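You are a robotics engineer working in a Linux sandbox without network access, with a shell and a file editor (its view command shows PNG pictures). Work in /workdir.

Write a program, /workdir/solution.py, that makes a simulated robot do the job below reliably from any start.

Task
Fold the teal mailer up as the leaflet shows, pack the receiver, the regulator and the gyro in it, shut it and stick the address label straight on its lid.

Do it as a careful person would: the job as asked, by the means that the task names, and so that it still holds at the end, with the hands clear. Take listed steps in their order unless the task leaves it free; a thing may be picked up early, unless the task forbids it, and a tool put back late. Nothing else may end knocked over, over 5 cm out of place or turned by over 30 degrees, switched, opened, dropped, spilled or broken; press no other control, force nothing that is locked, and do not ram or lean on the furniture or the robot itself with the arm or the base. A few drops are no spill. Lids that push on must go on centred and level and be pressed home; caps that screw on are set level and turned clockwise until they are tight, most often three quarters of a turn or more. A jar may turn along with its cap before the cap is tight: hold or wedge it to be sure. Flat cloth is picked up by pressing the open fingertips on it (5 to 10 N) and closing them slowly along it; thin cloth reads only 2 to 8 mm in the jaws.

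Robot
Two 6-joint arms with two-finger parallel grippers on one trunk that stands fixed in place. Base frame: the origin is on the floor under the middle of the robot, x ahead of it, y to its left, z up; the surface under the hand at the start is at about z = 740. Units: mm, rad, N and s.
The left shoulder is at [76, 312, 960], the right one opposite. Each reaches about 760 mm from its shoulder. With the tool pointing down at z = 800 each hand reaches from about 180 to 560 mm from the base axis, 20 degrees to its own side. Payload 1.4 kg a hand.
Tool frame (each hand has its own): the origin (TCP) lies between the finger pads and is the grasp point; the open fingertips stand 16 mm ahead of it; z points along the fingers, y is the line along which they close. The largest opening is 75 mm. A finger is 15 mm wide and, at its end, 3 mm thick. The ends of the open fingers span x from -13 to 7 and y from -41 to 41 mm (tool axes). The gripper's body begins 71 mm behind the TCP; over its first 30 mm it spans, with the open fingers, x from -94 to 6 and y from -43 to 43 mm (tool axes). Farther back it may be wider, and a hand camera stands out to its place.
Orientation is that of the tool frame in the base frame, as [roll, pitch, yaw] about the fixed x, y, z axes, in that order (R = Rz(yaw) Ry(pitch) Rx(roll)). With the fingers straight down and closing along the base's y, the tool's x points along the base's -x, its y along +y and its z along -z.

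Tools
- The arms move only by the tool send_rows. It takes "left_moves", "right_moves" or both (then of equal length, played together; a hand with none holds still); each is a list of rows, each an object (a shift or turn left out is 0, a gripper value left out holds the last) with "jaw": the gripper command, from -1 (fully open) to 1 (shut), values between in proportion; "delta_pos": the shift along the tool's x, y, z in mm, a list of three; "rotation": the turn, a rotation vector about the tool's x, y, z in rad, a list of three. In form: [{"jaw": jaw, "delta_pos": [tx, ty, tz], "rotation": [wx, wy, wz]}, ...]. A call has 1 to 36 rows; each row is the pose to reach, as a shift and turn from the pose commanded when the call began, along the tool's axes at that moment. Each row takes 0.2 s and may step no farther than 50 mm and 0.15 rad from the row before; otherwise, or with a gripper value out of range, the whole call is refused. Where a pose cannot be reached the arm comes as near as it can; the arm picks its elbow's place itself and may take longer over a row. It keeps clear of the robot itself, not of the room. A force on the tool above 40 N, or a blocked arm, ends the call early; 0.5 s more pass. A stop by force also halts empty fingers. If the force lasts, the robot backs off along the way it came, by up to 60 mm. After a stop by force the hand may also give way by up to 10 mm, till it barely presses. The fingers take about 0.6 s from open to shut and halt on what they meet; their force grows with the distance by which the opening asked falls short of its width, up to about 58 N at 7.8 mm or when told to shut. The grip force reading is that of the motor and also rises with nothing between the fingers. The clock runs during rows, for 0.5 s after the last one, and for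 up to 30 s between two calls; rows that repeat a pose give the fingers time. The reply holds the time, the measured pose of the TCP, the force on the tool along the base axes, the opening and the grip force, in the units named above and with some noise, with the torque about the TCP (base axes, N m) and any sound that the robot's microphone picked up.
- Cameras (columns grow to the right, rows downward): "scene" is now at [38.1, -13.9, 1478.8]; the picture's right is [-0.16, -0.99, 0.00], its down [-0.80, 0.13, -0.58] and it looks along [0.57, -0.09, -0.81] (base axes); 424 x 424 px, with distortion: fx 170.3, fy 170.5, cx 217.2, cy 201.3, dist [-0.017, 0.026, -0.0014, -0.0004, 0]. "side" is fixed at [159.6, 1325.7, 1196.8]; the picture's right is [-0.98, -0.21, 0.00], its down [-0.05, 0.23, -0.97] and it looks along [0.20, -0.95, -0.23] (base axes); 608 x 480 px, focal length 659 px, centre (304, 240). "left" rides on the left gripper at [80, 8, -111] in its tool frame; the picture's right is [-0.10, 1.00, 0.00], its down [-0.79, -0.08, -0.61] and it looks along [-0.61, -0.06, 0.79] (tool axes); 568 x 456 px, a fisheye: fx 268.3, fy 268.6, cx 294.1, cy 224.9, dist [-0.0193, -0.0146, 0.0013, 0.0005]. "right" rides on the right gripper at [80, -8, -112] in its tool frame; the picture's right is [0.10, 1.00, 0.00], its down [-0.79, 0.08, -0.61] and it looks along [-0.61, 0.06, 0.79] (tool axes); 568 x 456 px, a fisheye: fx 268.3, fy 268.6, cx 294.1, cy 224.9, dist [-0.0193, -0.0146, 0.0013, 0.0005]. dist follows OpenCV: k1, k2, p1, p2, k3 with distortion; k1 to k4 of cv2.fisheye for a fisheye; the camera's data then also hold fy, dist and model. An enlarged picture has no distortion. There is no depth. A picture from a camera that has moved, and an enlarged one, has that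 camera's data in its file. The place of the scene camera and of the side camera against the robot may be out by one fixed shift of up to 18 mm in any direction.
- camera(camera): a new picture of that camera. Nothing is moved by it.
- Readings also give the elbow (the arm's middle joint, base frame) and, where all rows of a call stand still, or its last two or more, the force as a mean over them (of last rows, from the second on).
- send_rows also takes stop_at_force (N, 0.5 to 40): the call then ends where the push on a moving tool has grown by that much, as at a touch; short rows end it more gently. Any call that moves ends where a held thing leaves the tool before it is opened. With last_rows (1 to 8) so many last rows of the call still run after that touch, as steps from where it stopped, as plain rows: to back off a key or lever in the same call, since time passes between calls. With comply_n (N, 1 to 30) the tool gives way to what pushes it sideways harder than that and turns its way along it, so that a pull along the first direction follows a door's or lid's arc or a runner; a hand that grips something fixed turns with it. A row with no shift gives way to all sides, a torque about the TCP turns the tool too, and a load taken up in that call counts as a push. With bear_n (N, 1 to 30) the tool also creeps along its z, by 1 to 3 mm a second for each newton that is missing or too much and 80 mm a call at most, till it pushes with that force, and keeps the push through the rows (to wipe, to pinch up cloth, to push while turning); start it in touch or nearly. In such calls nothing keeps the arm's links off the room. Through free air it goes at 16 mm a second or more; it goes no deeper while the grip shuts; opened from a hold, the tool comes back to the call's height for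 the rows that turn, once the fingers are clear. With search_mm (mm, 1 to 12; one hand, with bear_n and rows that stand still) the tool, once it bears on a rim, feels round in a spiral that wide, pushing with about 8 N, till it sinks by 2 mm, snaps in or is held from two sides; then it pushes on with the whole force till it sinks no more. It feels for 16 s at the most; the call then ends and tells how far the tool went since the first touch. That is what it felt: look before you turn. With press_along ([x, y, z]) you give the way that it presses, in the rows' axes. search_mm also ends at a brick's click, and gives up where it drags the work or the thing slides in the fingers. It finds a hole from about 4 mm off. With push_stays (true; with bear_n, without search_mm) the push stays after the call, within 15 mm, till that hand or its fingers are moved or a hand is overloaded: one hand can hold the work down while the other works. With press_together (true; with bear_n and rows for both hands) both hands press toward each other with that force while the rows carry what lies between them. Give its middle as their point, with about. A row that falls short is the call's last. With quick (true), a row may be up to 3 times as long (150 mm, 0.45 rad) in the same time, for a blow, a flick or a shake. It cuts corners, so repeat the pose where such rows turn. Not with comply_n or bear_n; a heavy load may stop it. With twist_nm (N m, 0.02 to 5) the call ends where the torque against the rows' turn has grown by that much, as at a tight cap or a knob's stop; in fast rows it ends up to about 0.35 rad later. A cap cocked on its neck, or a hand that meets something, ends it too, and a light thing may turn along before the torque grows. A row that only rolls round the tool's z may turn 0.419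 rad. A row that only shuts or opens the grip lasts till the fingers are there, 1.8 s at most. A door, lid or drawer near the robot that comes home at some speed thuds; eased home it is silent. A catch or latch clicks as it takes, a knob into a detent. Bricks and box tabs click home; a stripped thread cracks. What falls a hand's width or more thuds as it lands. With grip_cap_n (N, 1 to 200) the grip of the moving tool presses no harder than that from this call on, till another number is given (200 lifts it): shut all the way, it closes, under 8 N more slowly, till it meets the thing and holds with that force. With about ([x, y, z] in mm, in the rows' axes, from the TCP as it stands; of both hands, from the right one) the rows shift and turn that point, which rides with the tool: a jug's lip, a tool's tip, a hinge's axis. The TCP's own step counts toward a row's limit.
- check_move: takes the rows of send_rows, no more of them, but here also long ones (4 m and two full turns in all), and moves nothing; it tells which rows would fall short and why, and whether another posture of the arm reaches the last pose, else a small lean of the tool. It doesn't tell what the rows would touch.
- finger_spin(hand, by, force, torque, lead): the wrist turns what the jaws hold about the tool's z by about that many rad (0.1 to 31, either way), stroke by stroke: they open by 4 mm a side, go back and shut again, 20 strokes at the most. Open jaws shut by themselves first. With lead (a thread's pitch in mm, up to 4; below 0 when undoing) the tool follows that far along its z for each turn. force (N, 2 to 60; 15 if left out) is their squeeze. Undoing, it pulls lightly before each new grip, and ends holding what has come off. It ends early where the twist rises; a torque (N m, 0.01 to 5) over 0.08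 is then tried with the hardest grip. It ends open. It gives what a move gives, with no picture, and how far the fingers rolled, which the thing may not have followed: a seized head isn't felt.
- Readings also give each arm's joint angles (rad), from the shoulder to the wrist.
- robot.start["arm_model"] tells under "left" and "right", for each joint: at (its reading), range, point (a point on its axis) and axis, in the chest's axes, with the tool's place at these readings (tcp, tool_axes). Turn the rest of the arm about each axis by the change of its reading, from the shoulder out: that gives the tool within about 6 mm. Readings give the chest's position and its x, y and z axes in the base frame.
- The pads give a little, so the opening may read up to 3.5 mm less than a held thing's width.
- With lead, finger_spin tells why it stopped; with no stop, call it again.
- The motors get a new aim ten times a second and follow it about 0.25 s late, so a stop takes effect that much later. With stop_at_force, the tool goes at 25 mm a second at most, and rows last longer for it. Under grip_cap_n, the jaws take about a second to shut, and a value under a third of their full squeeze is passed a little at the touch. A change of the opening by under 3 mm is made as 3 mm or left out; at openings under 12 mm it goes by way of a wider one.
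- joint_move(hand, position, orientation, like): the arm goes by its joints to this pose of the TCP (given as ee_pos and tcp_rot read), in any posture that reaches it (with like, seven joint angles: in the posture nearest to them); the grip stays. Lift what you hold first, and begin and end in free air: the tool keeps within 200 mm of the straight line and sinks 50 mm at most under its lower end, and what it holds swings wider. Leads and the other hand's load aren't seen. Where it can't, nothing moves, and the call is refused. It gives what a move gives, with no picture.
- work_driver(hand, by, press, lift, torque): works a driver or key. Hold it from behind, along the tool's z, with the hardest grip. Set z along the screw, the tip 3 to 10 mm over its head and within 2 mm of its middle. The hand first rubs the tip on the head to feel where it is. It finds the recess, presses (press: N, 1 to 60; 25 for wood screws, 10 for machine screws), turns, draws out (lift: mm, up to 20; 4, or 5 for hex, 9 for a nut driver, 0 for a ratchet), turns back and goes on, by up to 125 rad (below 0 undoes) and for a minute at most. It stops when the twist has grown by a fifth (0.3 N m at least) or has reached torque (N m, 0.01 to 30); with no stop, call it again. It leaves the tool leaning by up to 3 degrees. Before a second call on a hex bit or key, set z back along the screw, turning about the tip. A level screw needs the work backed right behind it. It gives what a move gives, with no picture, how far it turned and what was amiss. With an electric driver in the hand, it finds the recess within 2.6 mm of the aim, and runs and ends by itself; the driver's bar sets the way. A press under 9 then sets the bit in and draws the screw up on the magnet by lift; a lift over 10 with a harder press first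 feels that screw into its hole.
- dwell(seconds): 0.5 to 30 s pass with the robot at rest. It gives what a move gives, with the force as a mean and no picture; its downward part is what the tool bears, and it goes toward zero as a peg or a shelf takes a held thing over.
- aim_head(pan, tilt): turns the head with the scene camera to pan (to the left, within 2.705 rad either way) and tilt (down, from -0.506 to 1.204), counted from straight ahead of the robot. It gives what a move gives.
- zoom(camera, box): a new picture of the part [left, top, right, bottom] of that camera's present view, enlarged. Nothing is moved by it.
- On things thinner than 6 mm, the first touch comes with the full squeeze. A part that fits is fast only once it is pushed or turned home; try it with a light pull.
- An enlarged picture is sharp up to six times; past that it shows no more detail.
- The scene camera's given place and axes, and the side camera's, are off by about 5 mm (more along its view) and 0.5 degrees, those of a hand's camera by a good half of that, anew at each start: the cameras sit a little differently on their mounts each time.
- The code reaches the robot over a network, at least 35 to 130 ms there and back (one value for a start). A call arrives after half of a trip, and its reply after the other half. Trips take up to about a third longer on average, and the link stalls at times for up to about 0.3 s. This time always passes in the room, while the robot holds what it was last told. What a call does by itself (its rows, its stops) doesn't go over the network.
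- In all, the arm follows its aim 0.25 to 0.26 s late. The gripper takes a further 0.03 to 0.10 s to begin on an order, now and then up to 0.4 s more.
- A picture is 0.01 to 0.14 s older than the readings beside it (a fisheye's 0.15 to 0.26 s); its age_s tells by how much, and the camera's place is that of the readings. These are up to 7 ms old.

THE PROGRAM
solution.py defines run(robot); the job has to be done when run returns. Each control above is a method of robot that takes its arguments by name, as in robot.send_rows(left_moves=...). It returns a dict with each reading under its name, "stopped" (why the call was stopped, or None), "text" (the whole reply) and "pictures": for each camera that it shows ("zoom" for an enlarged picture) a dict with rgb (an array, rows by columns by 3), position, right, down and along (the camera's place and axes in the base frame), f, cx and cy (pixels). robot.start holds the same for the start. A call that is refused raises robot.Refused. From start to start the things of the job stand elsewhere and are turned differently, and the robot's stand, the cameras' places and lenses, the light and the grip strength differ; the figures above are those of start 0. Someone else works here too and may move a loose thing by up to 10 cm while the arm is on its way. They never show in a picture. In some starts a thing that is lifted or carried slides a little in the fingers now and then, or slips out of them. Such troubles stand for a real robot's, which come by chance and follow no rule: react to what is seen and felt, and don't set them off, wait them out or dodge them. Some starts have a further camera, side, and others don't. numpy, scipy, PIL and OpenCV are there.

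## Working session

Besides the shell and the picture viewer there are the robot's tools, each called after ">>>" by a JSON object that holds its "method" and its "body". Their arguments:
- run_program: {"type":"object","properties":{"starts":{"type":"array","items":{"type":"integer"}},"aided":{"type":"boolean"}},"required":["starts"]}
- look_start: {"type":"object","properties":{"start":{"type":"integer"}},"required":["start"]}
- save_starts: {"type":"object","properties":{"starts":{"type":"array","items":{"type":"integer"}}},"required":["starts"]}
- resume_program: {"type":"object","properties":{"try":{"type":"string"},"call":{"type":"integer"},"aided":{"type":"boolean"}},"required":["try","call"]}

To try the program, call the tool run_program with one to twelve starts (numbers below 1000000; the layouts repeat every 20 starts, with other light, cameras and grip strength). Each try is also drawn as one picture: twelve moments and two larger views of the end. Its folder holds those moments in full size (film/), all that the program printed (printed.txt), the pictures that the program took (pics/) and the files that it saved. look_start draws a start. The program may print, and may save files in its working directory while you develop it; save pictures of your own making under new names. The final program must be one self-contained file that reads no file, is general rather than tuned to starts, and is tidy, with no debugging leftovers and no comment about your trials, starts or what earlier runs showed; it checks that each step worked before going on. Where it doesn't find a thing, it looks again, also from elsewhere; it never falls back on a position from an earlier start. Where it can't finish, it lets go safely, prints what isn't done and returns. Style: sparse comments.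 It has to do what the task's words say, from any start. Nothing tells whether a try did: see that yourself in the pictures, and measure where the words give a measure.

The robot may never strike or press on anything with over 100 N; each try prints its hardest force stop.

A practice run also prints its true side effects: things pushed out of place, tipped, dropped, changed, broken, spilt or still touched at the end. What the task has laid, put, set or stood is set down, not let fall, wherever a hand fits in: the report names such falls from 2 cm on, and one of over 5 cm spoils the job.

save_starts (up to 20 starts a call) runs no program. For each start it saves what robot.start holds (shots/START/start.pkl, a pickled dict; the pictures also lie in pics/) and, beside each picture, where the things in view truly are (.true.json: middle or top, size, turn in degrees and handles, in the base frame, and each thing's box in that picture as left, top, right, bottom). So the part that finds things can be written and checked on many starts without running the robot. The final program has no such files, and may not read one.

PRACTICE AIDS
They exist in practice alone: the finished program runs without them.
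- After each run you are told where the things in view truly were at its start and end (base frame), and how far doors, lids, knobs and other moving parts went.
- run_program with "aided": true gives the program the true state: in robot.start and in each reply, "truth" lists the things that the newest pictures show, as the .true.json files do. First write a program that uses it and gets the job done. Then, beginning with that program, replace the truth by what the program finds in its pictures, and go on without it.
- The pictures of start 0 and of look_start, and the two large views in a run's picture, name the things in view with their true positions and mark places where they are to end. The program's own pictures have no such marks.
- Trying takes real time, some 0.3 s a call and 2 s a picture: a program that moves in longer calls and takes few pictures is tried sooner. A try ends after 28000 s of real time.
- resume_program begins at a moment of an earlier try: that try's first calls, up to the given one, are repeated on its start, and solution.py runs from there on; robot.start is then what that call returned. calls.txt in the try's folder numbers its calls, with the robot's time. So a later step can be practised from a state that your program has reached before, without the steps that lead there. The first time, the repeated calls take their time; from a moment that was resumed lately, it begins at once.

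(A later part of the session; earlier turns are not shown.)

```bash
cd /workdir && cat dev/core.py
```

```text
from itertools import product

import numpy as np
import cv2
from scipy.ndimage import map_coordinates
from scipy.optimize import least_squares
from scipy.spatial import cKDTree
from scipy.spatial.transform import Rotation

HANDS = ('right', 'left')
SIGN = {'right': 1, 'left': -1}
TABLE = 740.0
TIP = np.array([0.0, 0.0, 16.0])


def V(*v):
    return np.array(v, float)


def unit(v):
    v = np.asarray(v, float)
    return v / np.linalg.norm(v, axis=-1, keepdims=True)


def rx(a):
    c, s = np.cos(a), np.sin(a)
    return np.array([[1, 0, 0], [0, c, -s], [0, s, c]])


def ry(a):
    c, s = np.cos(a), np.sin(a)
    return np.array([[c, 0, s], [0, 1, 0], [-s, 0, c]])


def rz(a):
    c, s = np.cos(a), np.sin(a)
    return np.array([[c, -s, 0], [s, c, 0], [0, 0, 1]])


def turn(w):
    return cv2.Rodrigues(np.array(w, float))[0]


def turn_of(R):
    return Rotation.from_matrix(R).as_rotvec()


def ori(z, x):
    """The tool's axes, from where its fingers point and the side its camera is on."""
    z = unit(z)
    x = unit(np.asarray(x, float) - z * np.dot(x, z))
    return np.stack([x, np.cross(z, x), z], 1)


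def cosd(a):
    return np.cos(np.radians(a))


def sind(a):
    return np.sin(np.radians(a))


# ---------------------------------------------------------------- arms

class Arm:
    """Kinematics of one arm, and the map between its readings and its true pose."""
    UPPER, FORE, BEND, WRIST, FLANGE = 264.0, 252.4, 0.24, 74.0, V(44, 0, 166.3)
    LOW = V(-2.583, -1.535, 0.30, -1.535, 0.035, -2.059)
    HIGH = V(3.019, 2.059, 3.054, 1.535, 3.106, 2.059)
    FRICTION = np.radians([0.2, 0.7, 0.42, 0.28, 0.42, 0.38])
    STIFF = V(80, 80, 80, 11, 11, 11) * 1000
    BODY = V((-84, -33, -73), (-84, 33, -73), (-4, -33, -73), (-4, 33, -73), (-44, 0, -125), (87, 0, -120))
    RADII = V(17, 17, 17, 17, 30, 29, 45, 40, 36)
    # joint offsets, base shift, base tilt, camera shift, camera turn
    SPREAD = np.r_[[0.04] * 6, [4.0] * 3, [0.006] * 3, [3.0] * 3, [0.004] * 3]
    USUAL = np.zeros(18)

    def __init__(self, hand):
        self.hand, self.sign = hand, SIGN[hand]
        self.root = V(60, -300 * self.sign, 960)
        self.cal = self.USUAL
        self.slack = np.zeros(6)
        self.trim = np.zeros(6)
        self.push = np.zeros(3)
        self.sent = self.goal = self.drive = self.q = None

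    def fk(self, q, links=False):
        R = rz(self.sign * q[0])
        shoulder = self.root + R[:, 0] * 20
        elbow = shoulder + R @ V(np.sin(q[1]), 0, np.cos(q[1])) * self.UPPER
        a = q[1] + q[2] - self.BEND
        wrist = elbow + R @ V(np.sin(a), 0, np.cos(a)) * self.FORE
        R = R @ ry(q[1] + q[2] + q[3])
        hub, motor = wrist + R[:, 2] * self.WRIST, R[:, 0]
        R = R @ rx(self.sign * (q[4] - np.pi / 2)) @ rz(self.sign * q[5])
        p = hub + R @ self.FLANGE
        return (p, R, shoulder, elbow, wrist, hub, motor) if links else (p, R)

    def ik(self, p, R):
        """Joint angles for a pose, and how far they stay from their ends (rad)."""
        w = p - R @ self.FLANGE - self.root
        yaw = np.arctan2(w[1], w[0])
        Q = rz(-yaw) @ R
        pitch = np.arctan2(Q[0, 2], Q[2, 2]) % (2 * np.pi)
        Q = ry(-pitch) @ Q
        swing = np.arctan2(-Q[1, 2], Q[2, 2])
        Q = rx(-swing) @ Q
        u = np.hypot(w[0], w[1]) - 20 - self.WRIST * np.sin(pitch)
        v = w[2] - self.WRIST * np.cos(pitch)
        c = (u * u + v * v - self.UPPER ** 2 - self.FORE ** 2) / (2 * self.UPPER * self.FORE)
        e = np.arccos(np.clip(c, -1, 1))
        lift = np.arctan2(u, v) - np.arctan2(self.FORE * np.sin(e), self.UPPER + self.FORE * np.cos(e))
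        q = V(self.sign * yaw, lift, e + self.BEND, pitch - lift - e - self.BEND,
              np.pi / 2 + self.sign * swing, self.sign * np.arctan2(Q[1, 0], Q[0, 0]))
        return q, min((q - self.LOW).min(), (self.HIGH - q).min()) - max(c - 1, 0) * 2

    def give(self, q, force, moment=(0, 0, 0), at=TIP):
        """How far the joints yield to a load on the tool."""
        p, R, shoulder, elbow, wrist, hub, motor = self.fk(q, True)
        across = rz(self.sign * q[0])[:, 1]
        axes = np.array([V(0, 0, self.sign), across, across, across, motor * self.sign, R[:, 2] * self.sign])
        levers = np.cross(axes, p + R @ at - np.array([self.root, shoulder, elbow, wrist, hub, hub]))
        return (levers @ force + axes @ moment) / self.STIFF

    def ease(self, tip, R):
        """How comfortable a pose is: the least of the joints' margins (degrees), the spare reach and the room to the trunk (mm)."""
        q, margin = self.solve(tip - R @ TIP, R)
        p, R, shoulder, _, wrist, hub, motor = self.fk(q, True)
        balls = np.vstack([p + self.BODY @ R.T, wrist, hub, hub - 75 * motor])
        room = np.linalg.norm(np.maximum(np.abs(balls - (0, 0, 830)) - (160, 450, 30), 0), axis=1) - self.RADII
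        return min(room.min() + 8, np.degrees(margin), 0.7 * (self.UPPER + self.FORE - np.linalg.norm(wrist - shoulder)))

    def true(self, q, cal=None):
        cal = self.cal if cal is None else cal
        p, R = self.fk(q + cal[:6])
        B = turn(cal[9:12])
        return self.root + cal[6:9] + B @ (p - self.root), B @ R

    def eye(self, q, cal=None):
        """The pose that the tool seems to have, to go by its camera."""
        cal = self.cal if cal is None else cal
        p, R = self.true(q, cal)
        return p + R @ cal[12:15], R @ turn(cal[15:])

    def solve(self, p, R):
        """The readings at which the tool truly has this pose."""
        B = turn(self.cal[9:12])
        q, _ = self.ik(self.root + B.T @ (p - self.root - self.cal[6:9]), B.T @ R)
        q = q - self.cal[:6]
        return q, min((q - self.LOW).min(), (self.HIGH - q).min())


def project(cam, P):
    d = (np.asarray(P, float) - cam['p']) @ cam['R']
    x, y, z = d[..., 0], d[..., 1], d[..., 2]
    k = cam['dist']
    if cam['fisheye']:
        r = np.hypot(x, y) + 1e-9
        t = np.arctan2(r, z)
        s = np.minimum(t, 1.5) ** 2
        t = t * (1 + s * (k[0] + s * (k[1] + s * (k[2] + s * k[3]))))
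        x, y = x * t / r, y * t / r
    else:
        z = np.maximum(z, 1e-3)
        x, y = x / z, y / z
        if k is not None:
            s = np.minimum(x * x + y * y, 4)
            g = 1 + s * (k[0] + s * (k[1] + s * k[4]))
            x, y = (x * g + 2 * k[2] * x * y + k[3] * (s + 2 * x * x),
                    y * g + k[2] * (s + 2 * y * y) + 2 * k[3] * x * y)
    return np.stack([cam['cx'] + cam['f'] * x, cam['cy'] + cam['fy'] * y], -1)


def camera_of(pic):
    R = Rotation.from_matrix(np.stack([pic['right'], pic['down'], pic['along']], 1)).as_matrix()
    return dict(rgb=np.asarray(pic['rgb']), p=V(*pic['position']), R=R, f=pic['f'], fy=pic.get('fy', pic['f']),
                cx=pic['cx'], cy=pic['cy'], dist=pic.get('dist'), fisheye=pic.get('model') == 'fisheye')


class Motion:
    """Moves both hands along paths of true poses."""

    def __init__(self, robot):
        self.robot, self.clicks = robot, 0
        self.arm = {h: Arm(h) for h in HANDS}
        self.note(robot.start)
        for h in HANDS:
            self.resync(h)

    def note(self, reply):
        if 'left_ee_pos' in reply:
            self.reply = reply
            self.clicks += sum(line.count('click') for line in reply['text'].splitlines() if line.startswith('heard'))
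            for h, arm in self.arm.items():
                arm.read = (V(*reply[h + '_ee_pos']), Rotation.from_euler('xyz', reply[h + '_tcp_rot']).as_matrix())
                arm.q = arm.ik(*arm.read)[0]
        return reply

    def call(self, name, **args):
        return self.note(getattr(self.robot, name)(**args))

    def resync(self, h):
        arm = self.arm[h]
        arm.sent, arm.goal, arm.drive = arm.read, arm.q, arm.q
        arm.slack, arm.trim, arm.push = np.zeros(6), np.zeros(6), np.zeros(3)

    def recover(self, h):
        """After a row fell short, tells the commanded pose from the load on the motors."""
        arm = self.arm[h]
        arm.goal = arm.q
        arm.drive = arm.q - arm.give(arm.q, self.reply[h + '_force'], 1000 * V(*self.reply[h + '_moment']), 0 * TIP)
        arm.sent, arm.push = arm.fk(arm.drive), -V(*self.reply[h + '_force'])

    def pose(self, h):
        """True pose of the fingertips."""
        p, R = self.arm[h].true(self.arm[h].q)
        return p + R @ TIP, R

    def aim(self, h):
        p, R = self.arm[h].true(self.arm[h].goal)
        return p + R @ TIP, R

    def width(self, h):
        return self.reply[h + '_gripper_width']

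    def move(self, paths, speed=200.0, rate=0.6, **extra):
        """paths: for each hand a list of (fingertip place, axes, jaw, force); None keeps a value."""
        at = {h: (*self.aim(h), self.arm[h].push) for h in paths}
        steps = {h: [] for h in paths}
        for k in range(max(len(w) for w in paths.values())):
            legs, n = {}, 1
            for h, way in paths.items():
                p, R, jaw, F = (*way[min(k, len(way) - 1)], *[None] * 4)[:4]
                p, R, F = (old if new is None else np.asarray(new, float) for old, new in zip(at[h], (p, R, F)))
                spin = turn_of(at[h][1].T @ R)
                legs[h] = (p, R, F, spin, jaw)
                n = max(n, np.linalg.norm(p - at[h][0]) / (0.2 * speed), np.linalg.norm(spin) / (0.2 * rate),
                        np.linalg.norm(F - at[h][2]) / 2)
            n = int(np.ceil(n - 1e-6))
            for h, (p, R, F, spin, jaw) in legs.items():
                p0, R0, F0 = at[h]
                for t in np.arange(1, n + 1) / n:
                    Q = R0 @ turn(spin * t)
                    q, _ = self.arm[h].solve(p0 + (p - p0) * t - Q @ TIP, Q)
                    steps[h].append((q, jaw, F0 + (F - F0) * t))
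                at[h] = (p, R, F)
        return self.play(steps, **extra)

    def travel(self, goals, speed=250.0):
        """Goes by the joints, through free air, to these poses (fingertip place, axes, jaw)."""
        ends = {h: self.arm[h].solve(p - R @ TIP, R)[0] for h, (p, R, _) in goals.items()}
        n = 1
        for h, q in ends.items():
            way = [self.arm[h].fk(u) for u in np.linspace(self.arm[h].goal, q, 21)]
            for (p0, R0), (p1, R1) in zip(way, way[1:]):
                n = max(n, 20 * np.linalg.norm(p1 - p0) / (0.2 * min(speed, 200)), 20 * np.linalg.norm(turn_of(R0.T @ R1)) / 0.11)
        n = int(np.ceil(n)) + 1
        return self.play({h: [(u, goals[h][2], np.zeros(3)) for u in np.linspace(self.arm[h].goal, q, n + 1)[1:]]
                          for h, q in ends.items()})

    def settle(self, *hands):
        """Takes up the sag of arms that stand in free air."""
        for h in hands:
            arm = self.arm[h]
            arm.trim = np.clip(arm.trim + 0.7 * (arm.goal - arm.q), -0.02, 0.02)

    def drives(self, h, seq):
        """Joint commands that make up for friction and give the force asked at the fingertips."""
        arm = self.arm[h]
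        out = [(arm.ik(*arm.sent)[0], None)]
        for q, jaw, force in seq:
            drive = q + arm.give(q, force)
            arm.slack = np.clip(arm.slack + (drive - arm.drive) / 0.004, -1, 1)
            arm.goal, arm.drive, arm.push = q, drive, force
            out.append((np.clip(drive + arm.slack * arm.FRICTION + arm.trim, arm.LOW + 0.003, arm.HIGH - 0.003), jaw))
        return out

    def play(self, steps, **extra):
        drives = {h: self.drives(h, seq) for h, seq in steps.items()}
        poses = {h: [] for h in steps}
        for k in range(1, len(next(iter(drives.values())))):
            ends = [(self.arm[h].fk(d[k - 1][0]), self.arm[h].fk(d[k][0])) for h, d in drives.items()]
            n = 1 + int(max(max(np.linalg.norm(b[0] - a[0]) / 46, np.linalg.norm(turn_of(a[1].T @ b[1])) / 0.14) for a, b in ends))
            for h, d in drives.items():
                poses[h] += [(*self.arm[h].fk(q), d[k][1]) for q in np.linspace(d[k - 1][0], d[k][0], n + 1)[1:]]
        for first in range(0, len(next(iter(poses.values()))), 36):
            args = {}
            for h, seq in poses.items():
                p0, R0 = self.arm[h].sent
                args[h + '_moves'] = [{'delta_pos': (R0.T @ (p - p0)).tolist(), 'rotation': turn_of(R0.T @ R).tolist(),
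                                       **({} if jaw is None else {'jaw': float(jaw)})} for p, R, jaw in seq[first:first + 36]]
                self.arm[h].sent = seq[first:first + 36][-1][:2]
            reply = self.call('send_rows', **args, **extra)
            if reply['stopped']:
                for h in HANDS:
                    self.resync(h)
                return False
            if 'hand out of reach' in reply['text']:
                for h in steps:
                    self.recover(h)
                return False
        return True
```

```bash
cd /workdir && sed -n '1,375p' dev/steps.py
```

```text
class Job(Base):
    carrier = None

    def retry(self, step):
        """Does a step. Where it goes wrong, clears the hands away, finds the mailer again and starts the step over."""
        for _ in range(2):
            try:
                return step()
            except Stuck as trouble:
                print('RETRY', trouble)  #D
                self.withdraw()
                self.locate(*[crease for crease, angle in self.angles.items() if angle < 80])
        step()

    def withdraw(self):
        """Sets down or lets go of what the hands hold, and takes them out of the way."""
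        self.move({h: [at(*self.pose(h), F=FREE)] for h in HANDS})
        if self.carrier:
            self.move({self.carrier: [at(self.pose(self.carrier)[0] * V(1, 1, 0) + TABLE * UP)]}, speed=25, stop_at_force=8)
            self.carrier = None
        self.move({h: [at(jaw=jaw_for(min(self.width(h) + 24, 75)))] * 4 for h in HANDS}, grip_cap_n=200)
        for h in HANDS:
            p, R = self.pose(h)
            if p[2] < TABLE + 160 or abs(p[1] - self.O[1]) < 200:
                p = p - 45 * R[:, 2]
                self.move({h: [at(p), at(V(*p[:2], max(p[2], TABLE + 140)))]}, speed=80)
            if SIGN[h] * (self.O[1] - p[1]) < 200:
                self.move({h: [at(V(p[0], self.O[1] - 200 * SIGN[h], max(p[2], TABLE + 170)))]})
        self.pair(V(400, 0, TABLE), *ASIDE)

    def unmoved(self):
        need(self.locate() < 15, 'the mailer has been moved')

    def press(self, s, p, R, jaw, force, via=(), work=None):
        """Brings the holding hand down on a point and has it press there."""
        p = V(*p) - corner(R, -UP)
        self.go(s, work, [at(F=FREE), *via, at(p + UP * 28, R, jaw), at(p + UP * 11)])
        self.go(s, hold=[at(p - UP), at(F=-force * UP)], speed=16)

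    def off(self, s, height):
        """The holding hand's place, lifted to this height."""
        return at(self.tip(s, 1) * V(1, 1, 0) + UP * height)

    def pry(self, s, panel, edge, R, width, push, lift, top):
        """Stands one finger pad against a flap's edge, pushes toward its crease and rises till it stays up."""
        out = V(*PANELS[panel][2], 0)
        lead = -width / 2 * R[:, 1] * np.sign(R[:, 1] @ out) + UP * 5 * abs(R[2, 0])
        start = V(*edge) + lead + 9 * out
        self.go(s, [at(start + UP * 36, R, jaw_for(width)), at(start + UP * 11)])
        self.settle(self.hands(s)[0])
        self.go(s, [at(start - UP), at(F=-2 * UP), at(V(*edge) + lead - UP, F=-1.5 * out - 2 * UP)], speed=13)
        brace = lambda f: at(F=0.5 * f * out - 18 * UP)
        ramp = np.linspace(2, push[0], 5)
        way = [at(F=-f * out - 3 * UP) for f in ramp]
        for a, f in np.linspace((0, push[0]), (top, push[1]), 8)[1:]:
            along, across = out * cosd(a) + UP * sind(a), UP * cosd(a) - out * sind(a)
            way.append(at(folded(panel, edge, {panel: a}) + lead, F=lift * min(a / 14, 1) * across - f * along))
        self.go(s, way, [brace(f) for f in ramp], speed=30)
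        self.st(s, 'pried')  #D
        back = folded(panel, edge, {panel: top / 2}) + lead
        self.go(s, [at(back, F=FREE), at(back + 10 * out + 25 * UP)], brace(0), speed=80)
        self.st(s, 'free')  #D

    def size_up(self):
        for tilt in (1.08, 0.98, 1.18):
            self.call('aim_head', pan=0, tilt=tilt)
            if self.calibrate():
                self.park()
                self.locate()
                return
        raise Stuck('the flat mailer is not in sight')

    def choose_start(self):
        """The side to begin on, and the place nearest to the blank's own where both hands work on it with ease."""
        O, M, taken, best = self.O, self.M, cKDTree(np.vstack([self.taken, UP])), (np.inf,)
        outline = np.vstack([P[0, ::5] for P in CARDS.values()])
        work, hold = [at((110, 183, 48), PRY), self.grip(70)], [at((-68, 165, 30), PIN), at((-70, 0, 0), HOLD)]
        moves = product(range(-120, 31, 30), range(-90, 91, 30), range(-36, 37, 12), (1, -1))
        for toll, dx, dy, spin, s in sorted((np.hypot(x, y) / 20 + abs(a) / 6 + 4 * any((x, y, a)), x, y, a, s) for x, y, a, s in moves):
            if toll > best[0]:
                break
            self.O, self.M = O + V(dx, dy, 0), rz(np.radians(spin)) @ M
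            room = taken.query(self.O + outline @ self.M.T)[0].min() if toll else 99
            beside = taken.query(self.O + self.M @ V(175 * s, 183, 0))[0]
            lack = V(12 - room, 40 - beside, self.edge + 60 - self.O[0], *(25 - V(*self.ease(s, work, hold))))
            best = min(best, (toll + (np.maximum(lack, 0) ** 2).sum() / 15, s, self.O.tolist(), spin))
        self.O, self.M = O, M
        print('start', best)  #D
        return best[1], V(*best[2]), rz(np.radians(best[3])) @ M

    def glide(self, s, O, M, work, hold, **extra):
        """Takes the mailer's frame to a new place, with both hands riding along."""
        O0, M0, spin, ways = self.O, self.M, turn_of(self.M.T @ M), {h: [] for h in self.hands(s)}
        for t in np.linspace(0, 1, 5)[1:]:
            self.O, self.M = O0 + (O - O0) * t, M0 @ turn(spin * t)
            for way, pose in zip(ways.values(), (work, hold)):
                way.append(self.world(s, pose))
        self.move(ways, **extra)

    def drag(self, O, M):
        """Both hands press on the mailer and slide it."""
        def both(*way, **extra):
            self.go(1, list(way), [mirrored(w) for w in way], **extra)
        p = V(85, 10, CARD) - corner(DRAG, -UP)
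        hover = at(p + UP * 60, DRAG, SHUT)
        self.fly(1, hover, mirrored(hover))
        self.unmoved()
        both(at(p + UP * 11))
        both(at(p - UP), at(F=-4 * UP), speed=16)
        pulls = [at(p - UP, DRAG, F=1.8 * self.M.T @ unit(O + M @ (p * V(s, 1, 0)) - self.O - self.M @ (p * V(s, 1, 0))) - 4 * UP) for s in (1, -1)]
        self.glide(1, O, M, pulls[0], at(*mirrored(pulls[0])[:3], pulls[1][3]), speed=50)
        self.st(1, 'dragged', True)  #D
        both(at(F=-2 * UP), at(F=FREE), hover, speed=100)

    def pinch_wing(self, s):
        self.fly(s, at((115, 140, 70), PRY, jaw_for(60)), at((-80, 125, 70), PIN, OPEN))
        self.unmoved()
        self.press(s, (-68, 165, CARD), PIN, OPEN, 18)
        self.pry(s, 'wing+', (135.4, 183, 0), PRY, 60, (12, 12), 4, 52)
        L = self.grip(0)[1]
        low = V(124, 184, 3) + 30 * L[:, 1] * np.sign(L[2, 1])
        self.go(s, [at(low + V(30, 0, 35), L), at(low + V(30, 0, 0))], speed=100)
        self.go(s, [at(low), self.grip(0), at(jaw=SHUT)], speed=50, grip_cap_n=20)
        self.st(s, 'pinch')  #D

    def grip(self, back, front=0, across=0, along=0, wing=None):
        """The pose of the hand that pinches the wing, with the base tipped up about the front crease."""
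        B, c, a = rx(np.radians(front)), V(0, -FRONT, 0), back + front
        Q, t = fold({'back': back, 'wing+': np.interp(a, (80, 110), (55, 30)) if wing is None else wing})['wing+']
        R = B @ Q @ rz(np.radians(min(a * 0.75 - 15, 54))) @ ori((-1, 0, 0), (0, -1, 0))
        return at(c + B @ (Q @ V(121, 184, CARD / 2) + t - c) + 10 * R[:, 2], R, F=rx(np.radians(a)) @ V(0, along, across))

    def lift_lid(self, s):
        self.press(s, (-70, 0, CARD), HOLD, SHUT, 16, [self.off(s, 28)])
        self.go(s, [self.grip(a, 0, 3) for a in np.linspace(0, 70, 7)[1:]], speed=80)
        self.wait(2)
        self.st(s, 'top')  #D
        self.go(s, [self.grip(a) for a in (60, 50, 40)], speed=90)
        self.go(s, hold=[at(F=FREE), self.off(s, 30)])
        self.st(s, 'rest')  #D

    def break_front(self, s):
        self.press(s, (40, -76, CARD), lean(0.45, 0.46, 180), SHUT, 17, work=self.grip(40))
        self.go(s, [self.grip(a, 0, 3, -np.interp(a, (40, 70), (1, 4))) for a in np.linspace(40, 98, 7)[1:]], speed=80)
        self.wait(3)
        self.st(s, 'upright')  #D
        self.go(s, [self.grip(a) for a in (84, 70, 56)] + [self.grip(54, f, 0.5, 2.5) for f in range(10, 61, 10)], speed=80)
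        self.st(s, 'top')  #D
        self.go(s, [self.grip(54, 60, 0.5, 2.5, wing) for wing in (10, -10, -28)], speed=80)
        self.wait(2)
        self.st(s, 'untwisted')  #D
        self.go(s, [self.grip(55, 56, 0.5, 1.5, -12), self.grip(58, 46, 0.7, wing=0), self.grip(56, 35, wing=0), at(jaw=OPEN), at()], speed=80)
        self.go(s, [at(self.tip(s) - 55 * self.grip(56, 35, wing=0)[1][:, 2]), at(jaw=SHUT)], grip_cap_n=200)
        self.go(s, hold=[at(F=FREE), at((40, -74, 20))], speed=15)
        self.go(s, hold=[at((30, -75, 60)), at((-170, -40, 150))])
        self.fly(s, at((170, -40, 150), ori((-1, 0.35, -1), (1, -1, 0))))
        self.st(s, 'free')  #D

    def break_creases(self):
        """Breaks the long creases, and on the way carries the blank by its wing to where it is folded."""
        if self.angles.get('back', 0) < 15:
            self.park()
            self.survey()
            self.make_room()
            self.side, O, M = self.choose_start()
            if not np.allclose(O + M[0], self.O + self.M[0]):
                self.drag(O, M)
                self.locate()
                self.st(1, 'located')  #D
            self.pinch_wing(self.side)
        else:
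            p, R, _, _ = self.grip(self.angles['back'], wing=15)
            self.fly(self.side, at(p - 70 * R[:, 2], R, jaw_for(60)), at((-130, -40, 70), HOLD))
            self.go(self.side, [at(p), at(jaw=SHUT), at(), at()], speed=60, grip_cap_n=20)
        s = self.side
        need(self.pinches(s), 'the wing was missed')
        self.lift_lid(s)
        self.angles.update({'back': 40 if self.pinches(s) else 18, 'wing' + TAG[s]: 55})
        need(self.pinches(s), 'the wing slipped out')
        self.glide(s, V(380, np.clip(0, self.right + 240, self.left - 255), TABLE), SQUARE, self.grip(40), at((-130, -40, 70), HOLD), speed=70)
        self.st(s, 'carried')  #D
        self.locate('back')
        need(self.pinches(s), 'the wing slipped out')
        self.break_front(s)
        self.angles = {'front': 26, 'back': 45}
        self.locate('front', 'back')
        self.st(1, 'located')  #D
        need(self.angles['front'] > 12 and self.angles['back'] > 25, 'the long creases did not break')

    def crease_front(self, rest):
        R = lean(-0.9, 0.08, -4)

        def push(a, force=0, gap=0):
            edge = folded('front', (34, -119.3, 0), {'front': a})
            face = folded('front', (34, -np.interp(a, (90, 135), (96, 104)), 0), {'front': a})
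            tip = edge - UP * min(20, edge[2] - 8) if a < 85 else face
            way = V(-0.1, sind(max(a, 90)), min(cosd(a), 0.2 * cosd(a)))
            return at(tip + V(0, 37.5 - gap, 4), R, OPEN, force * way)
        start = push(rest, 0, 11)[0]
        self.press(1, (-55, 30, CARD), lean(0.55, 0, 180), jaw_for(30), 20, work=[at(start + UP * 60, R, OPEN), at(start + UP * 25)])
        self.go(1, at(start), speed=40)
        angles = np.linspace(rest, 138, 11)
        force = np.interp(angles, (rest, 50, 80, 95, 120, 138), (1, 3, 4.2, 5.5, 6.5, 9))
        self.go(1, [push(*af) for af in zip(angles, force)], [at(F=(0, -0.3 * f, -20)) for f in force], speed=40)
        self.wait(3)
        self.st(1, 'over')  #D
        self.go(1, [push(120, 4), push(100, 1), push(84), push(68), at(push(68)[0] + V(30, 0, 60))], at(F=(0, 0, -20)), speed=90)
        self.st(1, 'free')  #D

    def on_lid(self, a, force=0, y=238, clear=0, drag=0):
        """The shut fingers behind the back wall or the lid, with the wall at this angle."""
        R = ori(blend(a, (40, 90, 122), [(-1, 0.65, -0.6), (-1, 0.25, -0.7), (-0.8, -0.1, -1)]), (0, -1, np.interp(a, (40, 75), (-0.9, 0))))
        panel = 'tuck' if y > TUCK else 'lid' if y > LID else 'back'
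        p, R, jaw, F = behind(panel, (np.interp(y, (106, 238), (36, 58)), y), {'back': a}, R, force)
        return at(p + V(clear, 0, 0), R, jaw, F - drag * force * V(0, cosd(a), sind(a)))

    def crease_back(self, rest):
        push = self.on_lid
        self.press(1, (-203, 0, CARD), lean(0.55, 0, 180), OPEN, 18, [self.off(1, 28), at((-203, 0, 40))], work=[at((150, -20, 160)), push(75, clear=50)])
        self.go(1, [push(rest + 10, clear=42), push(rest - 9, clear=42), push(rest - 9)], speed=120)
        self.go(1, [push(a, np.interp(a, (rest, rest * 1.8), (0, 2.6))) for a in np.linspace(rest, 134, 10)], speed=110)
        self.st(1, 'tuck')  #D
        self.go(1, [push(133, 170 / (y - FRONT), y, drag=0.5) for y in (215, 185, 160, 140)], speed=70)
        self.st(1, 'wall')  #D
        for force in (7, 9.5, 11.5, 13.5):
            self.go(1, push(147, force, 140, drag=0.15), speed=25)
            _, y, z = self.felt(1)
            self.st(1, (force, round(np.degrees(np.arctan2(z - CARD / 2, y - FRONT)))))  #D
            if np.degrees(np.arctan2(z - CARD / 2, y - FRONT)) > 146:
                break
        self.wait(3)
        self.st(1, 'over')  #D
        self.go(1, [push(138, 2, 140), push(122, 0, 175)] + [push(a) for a in (116, 104, 92, 79)] + [push(79, clear=90)], speed=140)
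        self.st(1, 'free')  #D

    def fold_walls(self):
        if self.angles['front'] < 55:
            self.crease_front(self.angles['front'])
            self.angles['front'] = 78
            self.locate('front', 'back')
            self.st(1, 'located')  #D
            need(self.angles['front'] > 55, 'the front wall does not stay up')
        self.crease_back(self.angles['back'])
        self.go(1, at((190, -40, 150)), [at(F=FREE), self.off(1, 40), at((-170, -40, 170))])
        self.angles['back'] = 86
        self.locate('front', 'back')
        self.st(1, 'located')  #D
        need(self.angles['back'] > 74, 'the back wall does not stay up')

    def hold_front(self, s):
        """The holding hand pinches the front wall, keeps it upright and bears on it."""
        p, R = PINCH
        self.go(s, hold=at(p + V(0, -8, 55), R, OPEN))
        self.unmoved()
        self.go(s, hold=at(p + V(0, -8, 0)), speed=90)
        self.go(s, hold=[at(p, jaw=jaw_for(20)), at(jaw=SHUT), at(), at(), at(F=-15 * UP)], speed=15)
        self.st(s, 'holds', True)  #D
        need(self.pinches(s, 1), 'the front wall was missed')

    def shift(self, s, y):
        """The holding hand slides the mailer along the table and sets it square."""
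        self.go(s, hold=at(F=FREE))
        self.O, self.M = V(self.depth, y, TABLE), SQUARE
        self.go(s, hold=[at(*PINCH), at(), at(F=-15 * UP)], speed=70)
        self.st(s, 'shifted', True)  #D

    def let_go(self, s):
        self.go(s, hold=[at(F=FREE), at(jaw=jaw_for(30)), at(), at(self.tip(s, 1) + V(-20, 0, 60))], speed=100)
        self.go(s, hold=mirrored(at(*ASIDE, SHUT)))

    def stand_back(self, s):
        push = self.on_lid
        self.go(s, [at((190, 40, 170)), push(60, clear=90), push(60)])
        self.go(s, [push(75, 0.5), push(92, 1.5)], speed=110)
        self.st(s, 'stood')  #D
        self.go(s, [push(78), push(78, clear=90), at((200, 0, 170))])
        self.st(s, 'free')  #D

    def fold_ear(self, s, wall):
        keys = {'back': [(-1.15, -0.17, -86), (-1.25, -0.2, -82), (-1.7, -0.2, -87), (-2, 0.4, -100), (-1.7, 1.1, -120), (-1.25, 1.35, -146)],
                'front': [(-0.6, 0.3, 16), (-0.65, 0.4, 16), (-0.9, 0.45, 11), (-1, 0.35, 9), (-1, 0.25, 9), (-1, 0.1, 10)]}[wall]

        def push(e, force=0):
            R = lean(*blend(e, range(0, 151, 30), keys))
            return behind(wall + ' ear+', blend(e, (30, 100), [(132, 80), (127, 85)]) * (1, 1 if wall == 'back' else -1), {wall: np.interp(e, (80, 150), (87, 77 if wall == 'back' else 87)), wall + ' ear+': e}, R, force)
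        start = push(-42)
        self.go(s, [at(start[0] + (V(50, 0, 55) if wall == 'back' else V(10, 0, 70)), start[1], SHUT), start])
        self.go(s, [push(e, np.interp(e, (0, 150), (1.5, 2.6))) for e in range(-26, 157, 13)], speed=70)
        self.wait(4)
        self.st(s, wall)  #D
        self.go(s, [push(e) for e in (130, 105, 80, 65)] + [at(push(65)[0] + V(45, -10, 55))], speed=100)
        self.st(s, 'free')  #D

    def raise_side(self, s):
        """Lifts the whole side flap, sparing its two outer creases, and pushes it upright."""
        R = lean(-0.45, 0.55, -90)
        edge = lambda x, z, F=FREE: at((x + 2, -4, z + 2), R, SHUT, F)
        self.pry(s, 'outer+', (222, 0, 0), lean(-0.14, 0.25, -90), 40, (6, 2.6), 1.5, 55)
        self.go(s, [edge(250, 85), edge(245, 9)])
        self.st(s, 'outside')  #D
        self.go(s, [edge(205, 10)] + [edge(SIDE + r * cosd(a), r * sind(a), 1.6 * V(-sind(a), 0, cosd(a)))
                                      for a, r in zip((15, 30, 45, 60, 74, 86, 97), (110, 108, 104, 100, 96, 92, 90))], speed=70)
        self.st(s, 'raised')  #D

    def roll_side(self, s):
        def bend(a, r, force, width=66):
            R = lean(np.interp(a, (45, 120), (-0.45, -0.05)), 0.58, -90)
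            top = min(max(a - 13, 0.55 * a), 95)
            Q, t = fold({'outer+': 90, 'top+': top, 'inner+': a - top})['inner+']
            tip = Q @ V(INNER + r, -12, 0) + t - corner(R, Q[:, 2]) * V(0, 1, 1) - 1.5 * Q[:, 2] * V(1, 0, 0)
            force = force * blend(a, (20, 45, 90, 135), [(-1, 0, -0.25), (-0.8, 0, -0.6), (-0.2, 0, -1), (0.2, 0, -1)])
            return at(tip + R[:, 1] * np.sign(R[0, 1]) * width / 2, R, jaw_for(width), force)
        self.go(s, bend(5, 22, 1.5), speed=80)
        self.st(s, 'open')  #D
        way = [bend(*w) for w in ((18, 22, 4.5), (32, 22, 7), (48, 22, 6), (66, 22, 5.5), (84, 23, 5.5), (102, 26, 6),
                                  (118, 29, 7), (135, 34, 5), (148, 40, 3.8))]
        for part in (way[:3], way[3:6], way[6:]):
            self.go(s, part, [at(F=(-0.6 * w[3][0], 0, -15)) for w in part], speed=26)
            self.st(s, 'rolling')  #D

    def seat(self, s):
        """Squeezes the rolled wall shut, drags its tabs into the slots and presses them home."""
        self.go(s, at((90, -10, 20), ASTRIDE, F=FREE), at(F=-15 * UP), speed=40)
        self.go(s, at(jaw=jaw_for(35)))
        for squeeze in range(5):
            self.go(s, [at(jaw=jaw_for(24))] * 2 + [at(jaw=SHUT)] * 3)
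            self.st(s, 'shut')  #D
            if self.width(self.hands(s)[0]) < 12.5:
                break
        if self.clicks < 2:
            self.go(s, at(jaw=SHUT), grip_cap_n=9)
            self.go(s, [at(F=-14 * UP), at((90, -10, 13))] + [at()] * 3, speed=12)
            self.st(s, 'slid')  #D
        self.go(s, [at(F=FREE), at(jaw=jaw_for(35)), at(), at(), at((90, -28, 90))], grip_cap_n=200)
        self.go(s, [at((86, -15, 90), lean(-0.1, 0.45, -60), SHUT), at((86, -8, 78))])
        self.st(s, 'let go')  #D
        self.go(s, [at((86, -6, 66)), at(F=-22 * UP), at()], speed=15)
        self.st(s, 'pressed')  #D
        self.go(s, [at(F=FREE), at((92, -20, 95))])
        return self.clicks >= 2

    def close_side(self, s):
        """Folds in the ears of one side and rolls its wall over them till both tabs click."""
        self.hold_front(s)
        self.shift(s, max(0, self.right + 340) if s > 0 else np.clip(0, self.right + 232, self.left - 270))
        self.angles['front'] = 87
        self.locate(*['back'] * (s < 0))
        self.st(s, 'located')  #D
        if 'front ear' + TAG[s] not in self.angles:
            self.fold_ear(s, 'back')
            if s < 0:
                self.stand_back(s)
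            self.fold_ear(s, 'front')
            self.angles.update({'front ear' + TAG[s]: 96, 'back ear' + TAG[s]: 92})
        self.mark()  #D
        self.clicks = 0
        for _ in range(3):
            self.raise_side(s)
            self.angles['outer' + TAG[s]] = 50
            self.roll_side(s)
            if not self.seat(s):
                self.go(s, at((90, -35, 90), ASTRIDE, jaw_for(50)))
                self.seat(s)
            if self.clicks >= 2:
                break
            self.go(s, [at((100, -40, 160)), at((250, -30, 160))])
        need(self.clicks >= 2, 'the tabs of a side wall did not click')
        self.angles.update(WALLS[s], front=89, back=89)
        self.go(s, at(*ASIDE))
        if s > 0:
            self.shift(s, max(min(0, self.left - 290), self.right + 300))
        self.let_go(s)
        self.locate()
        self.st(1, 'located')  #D
```

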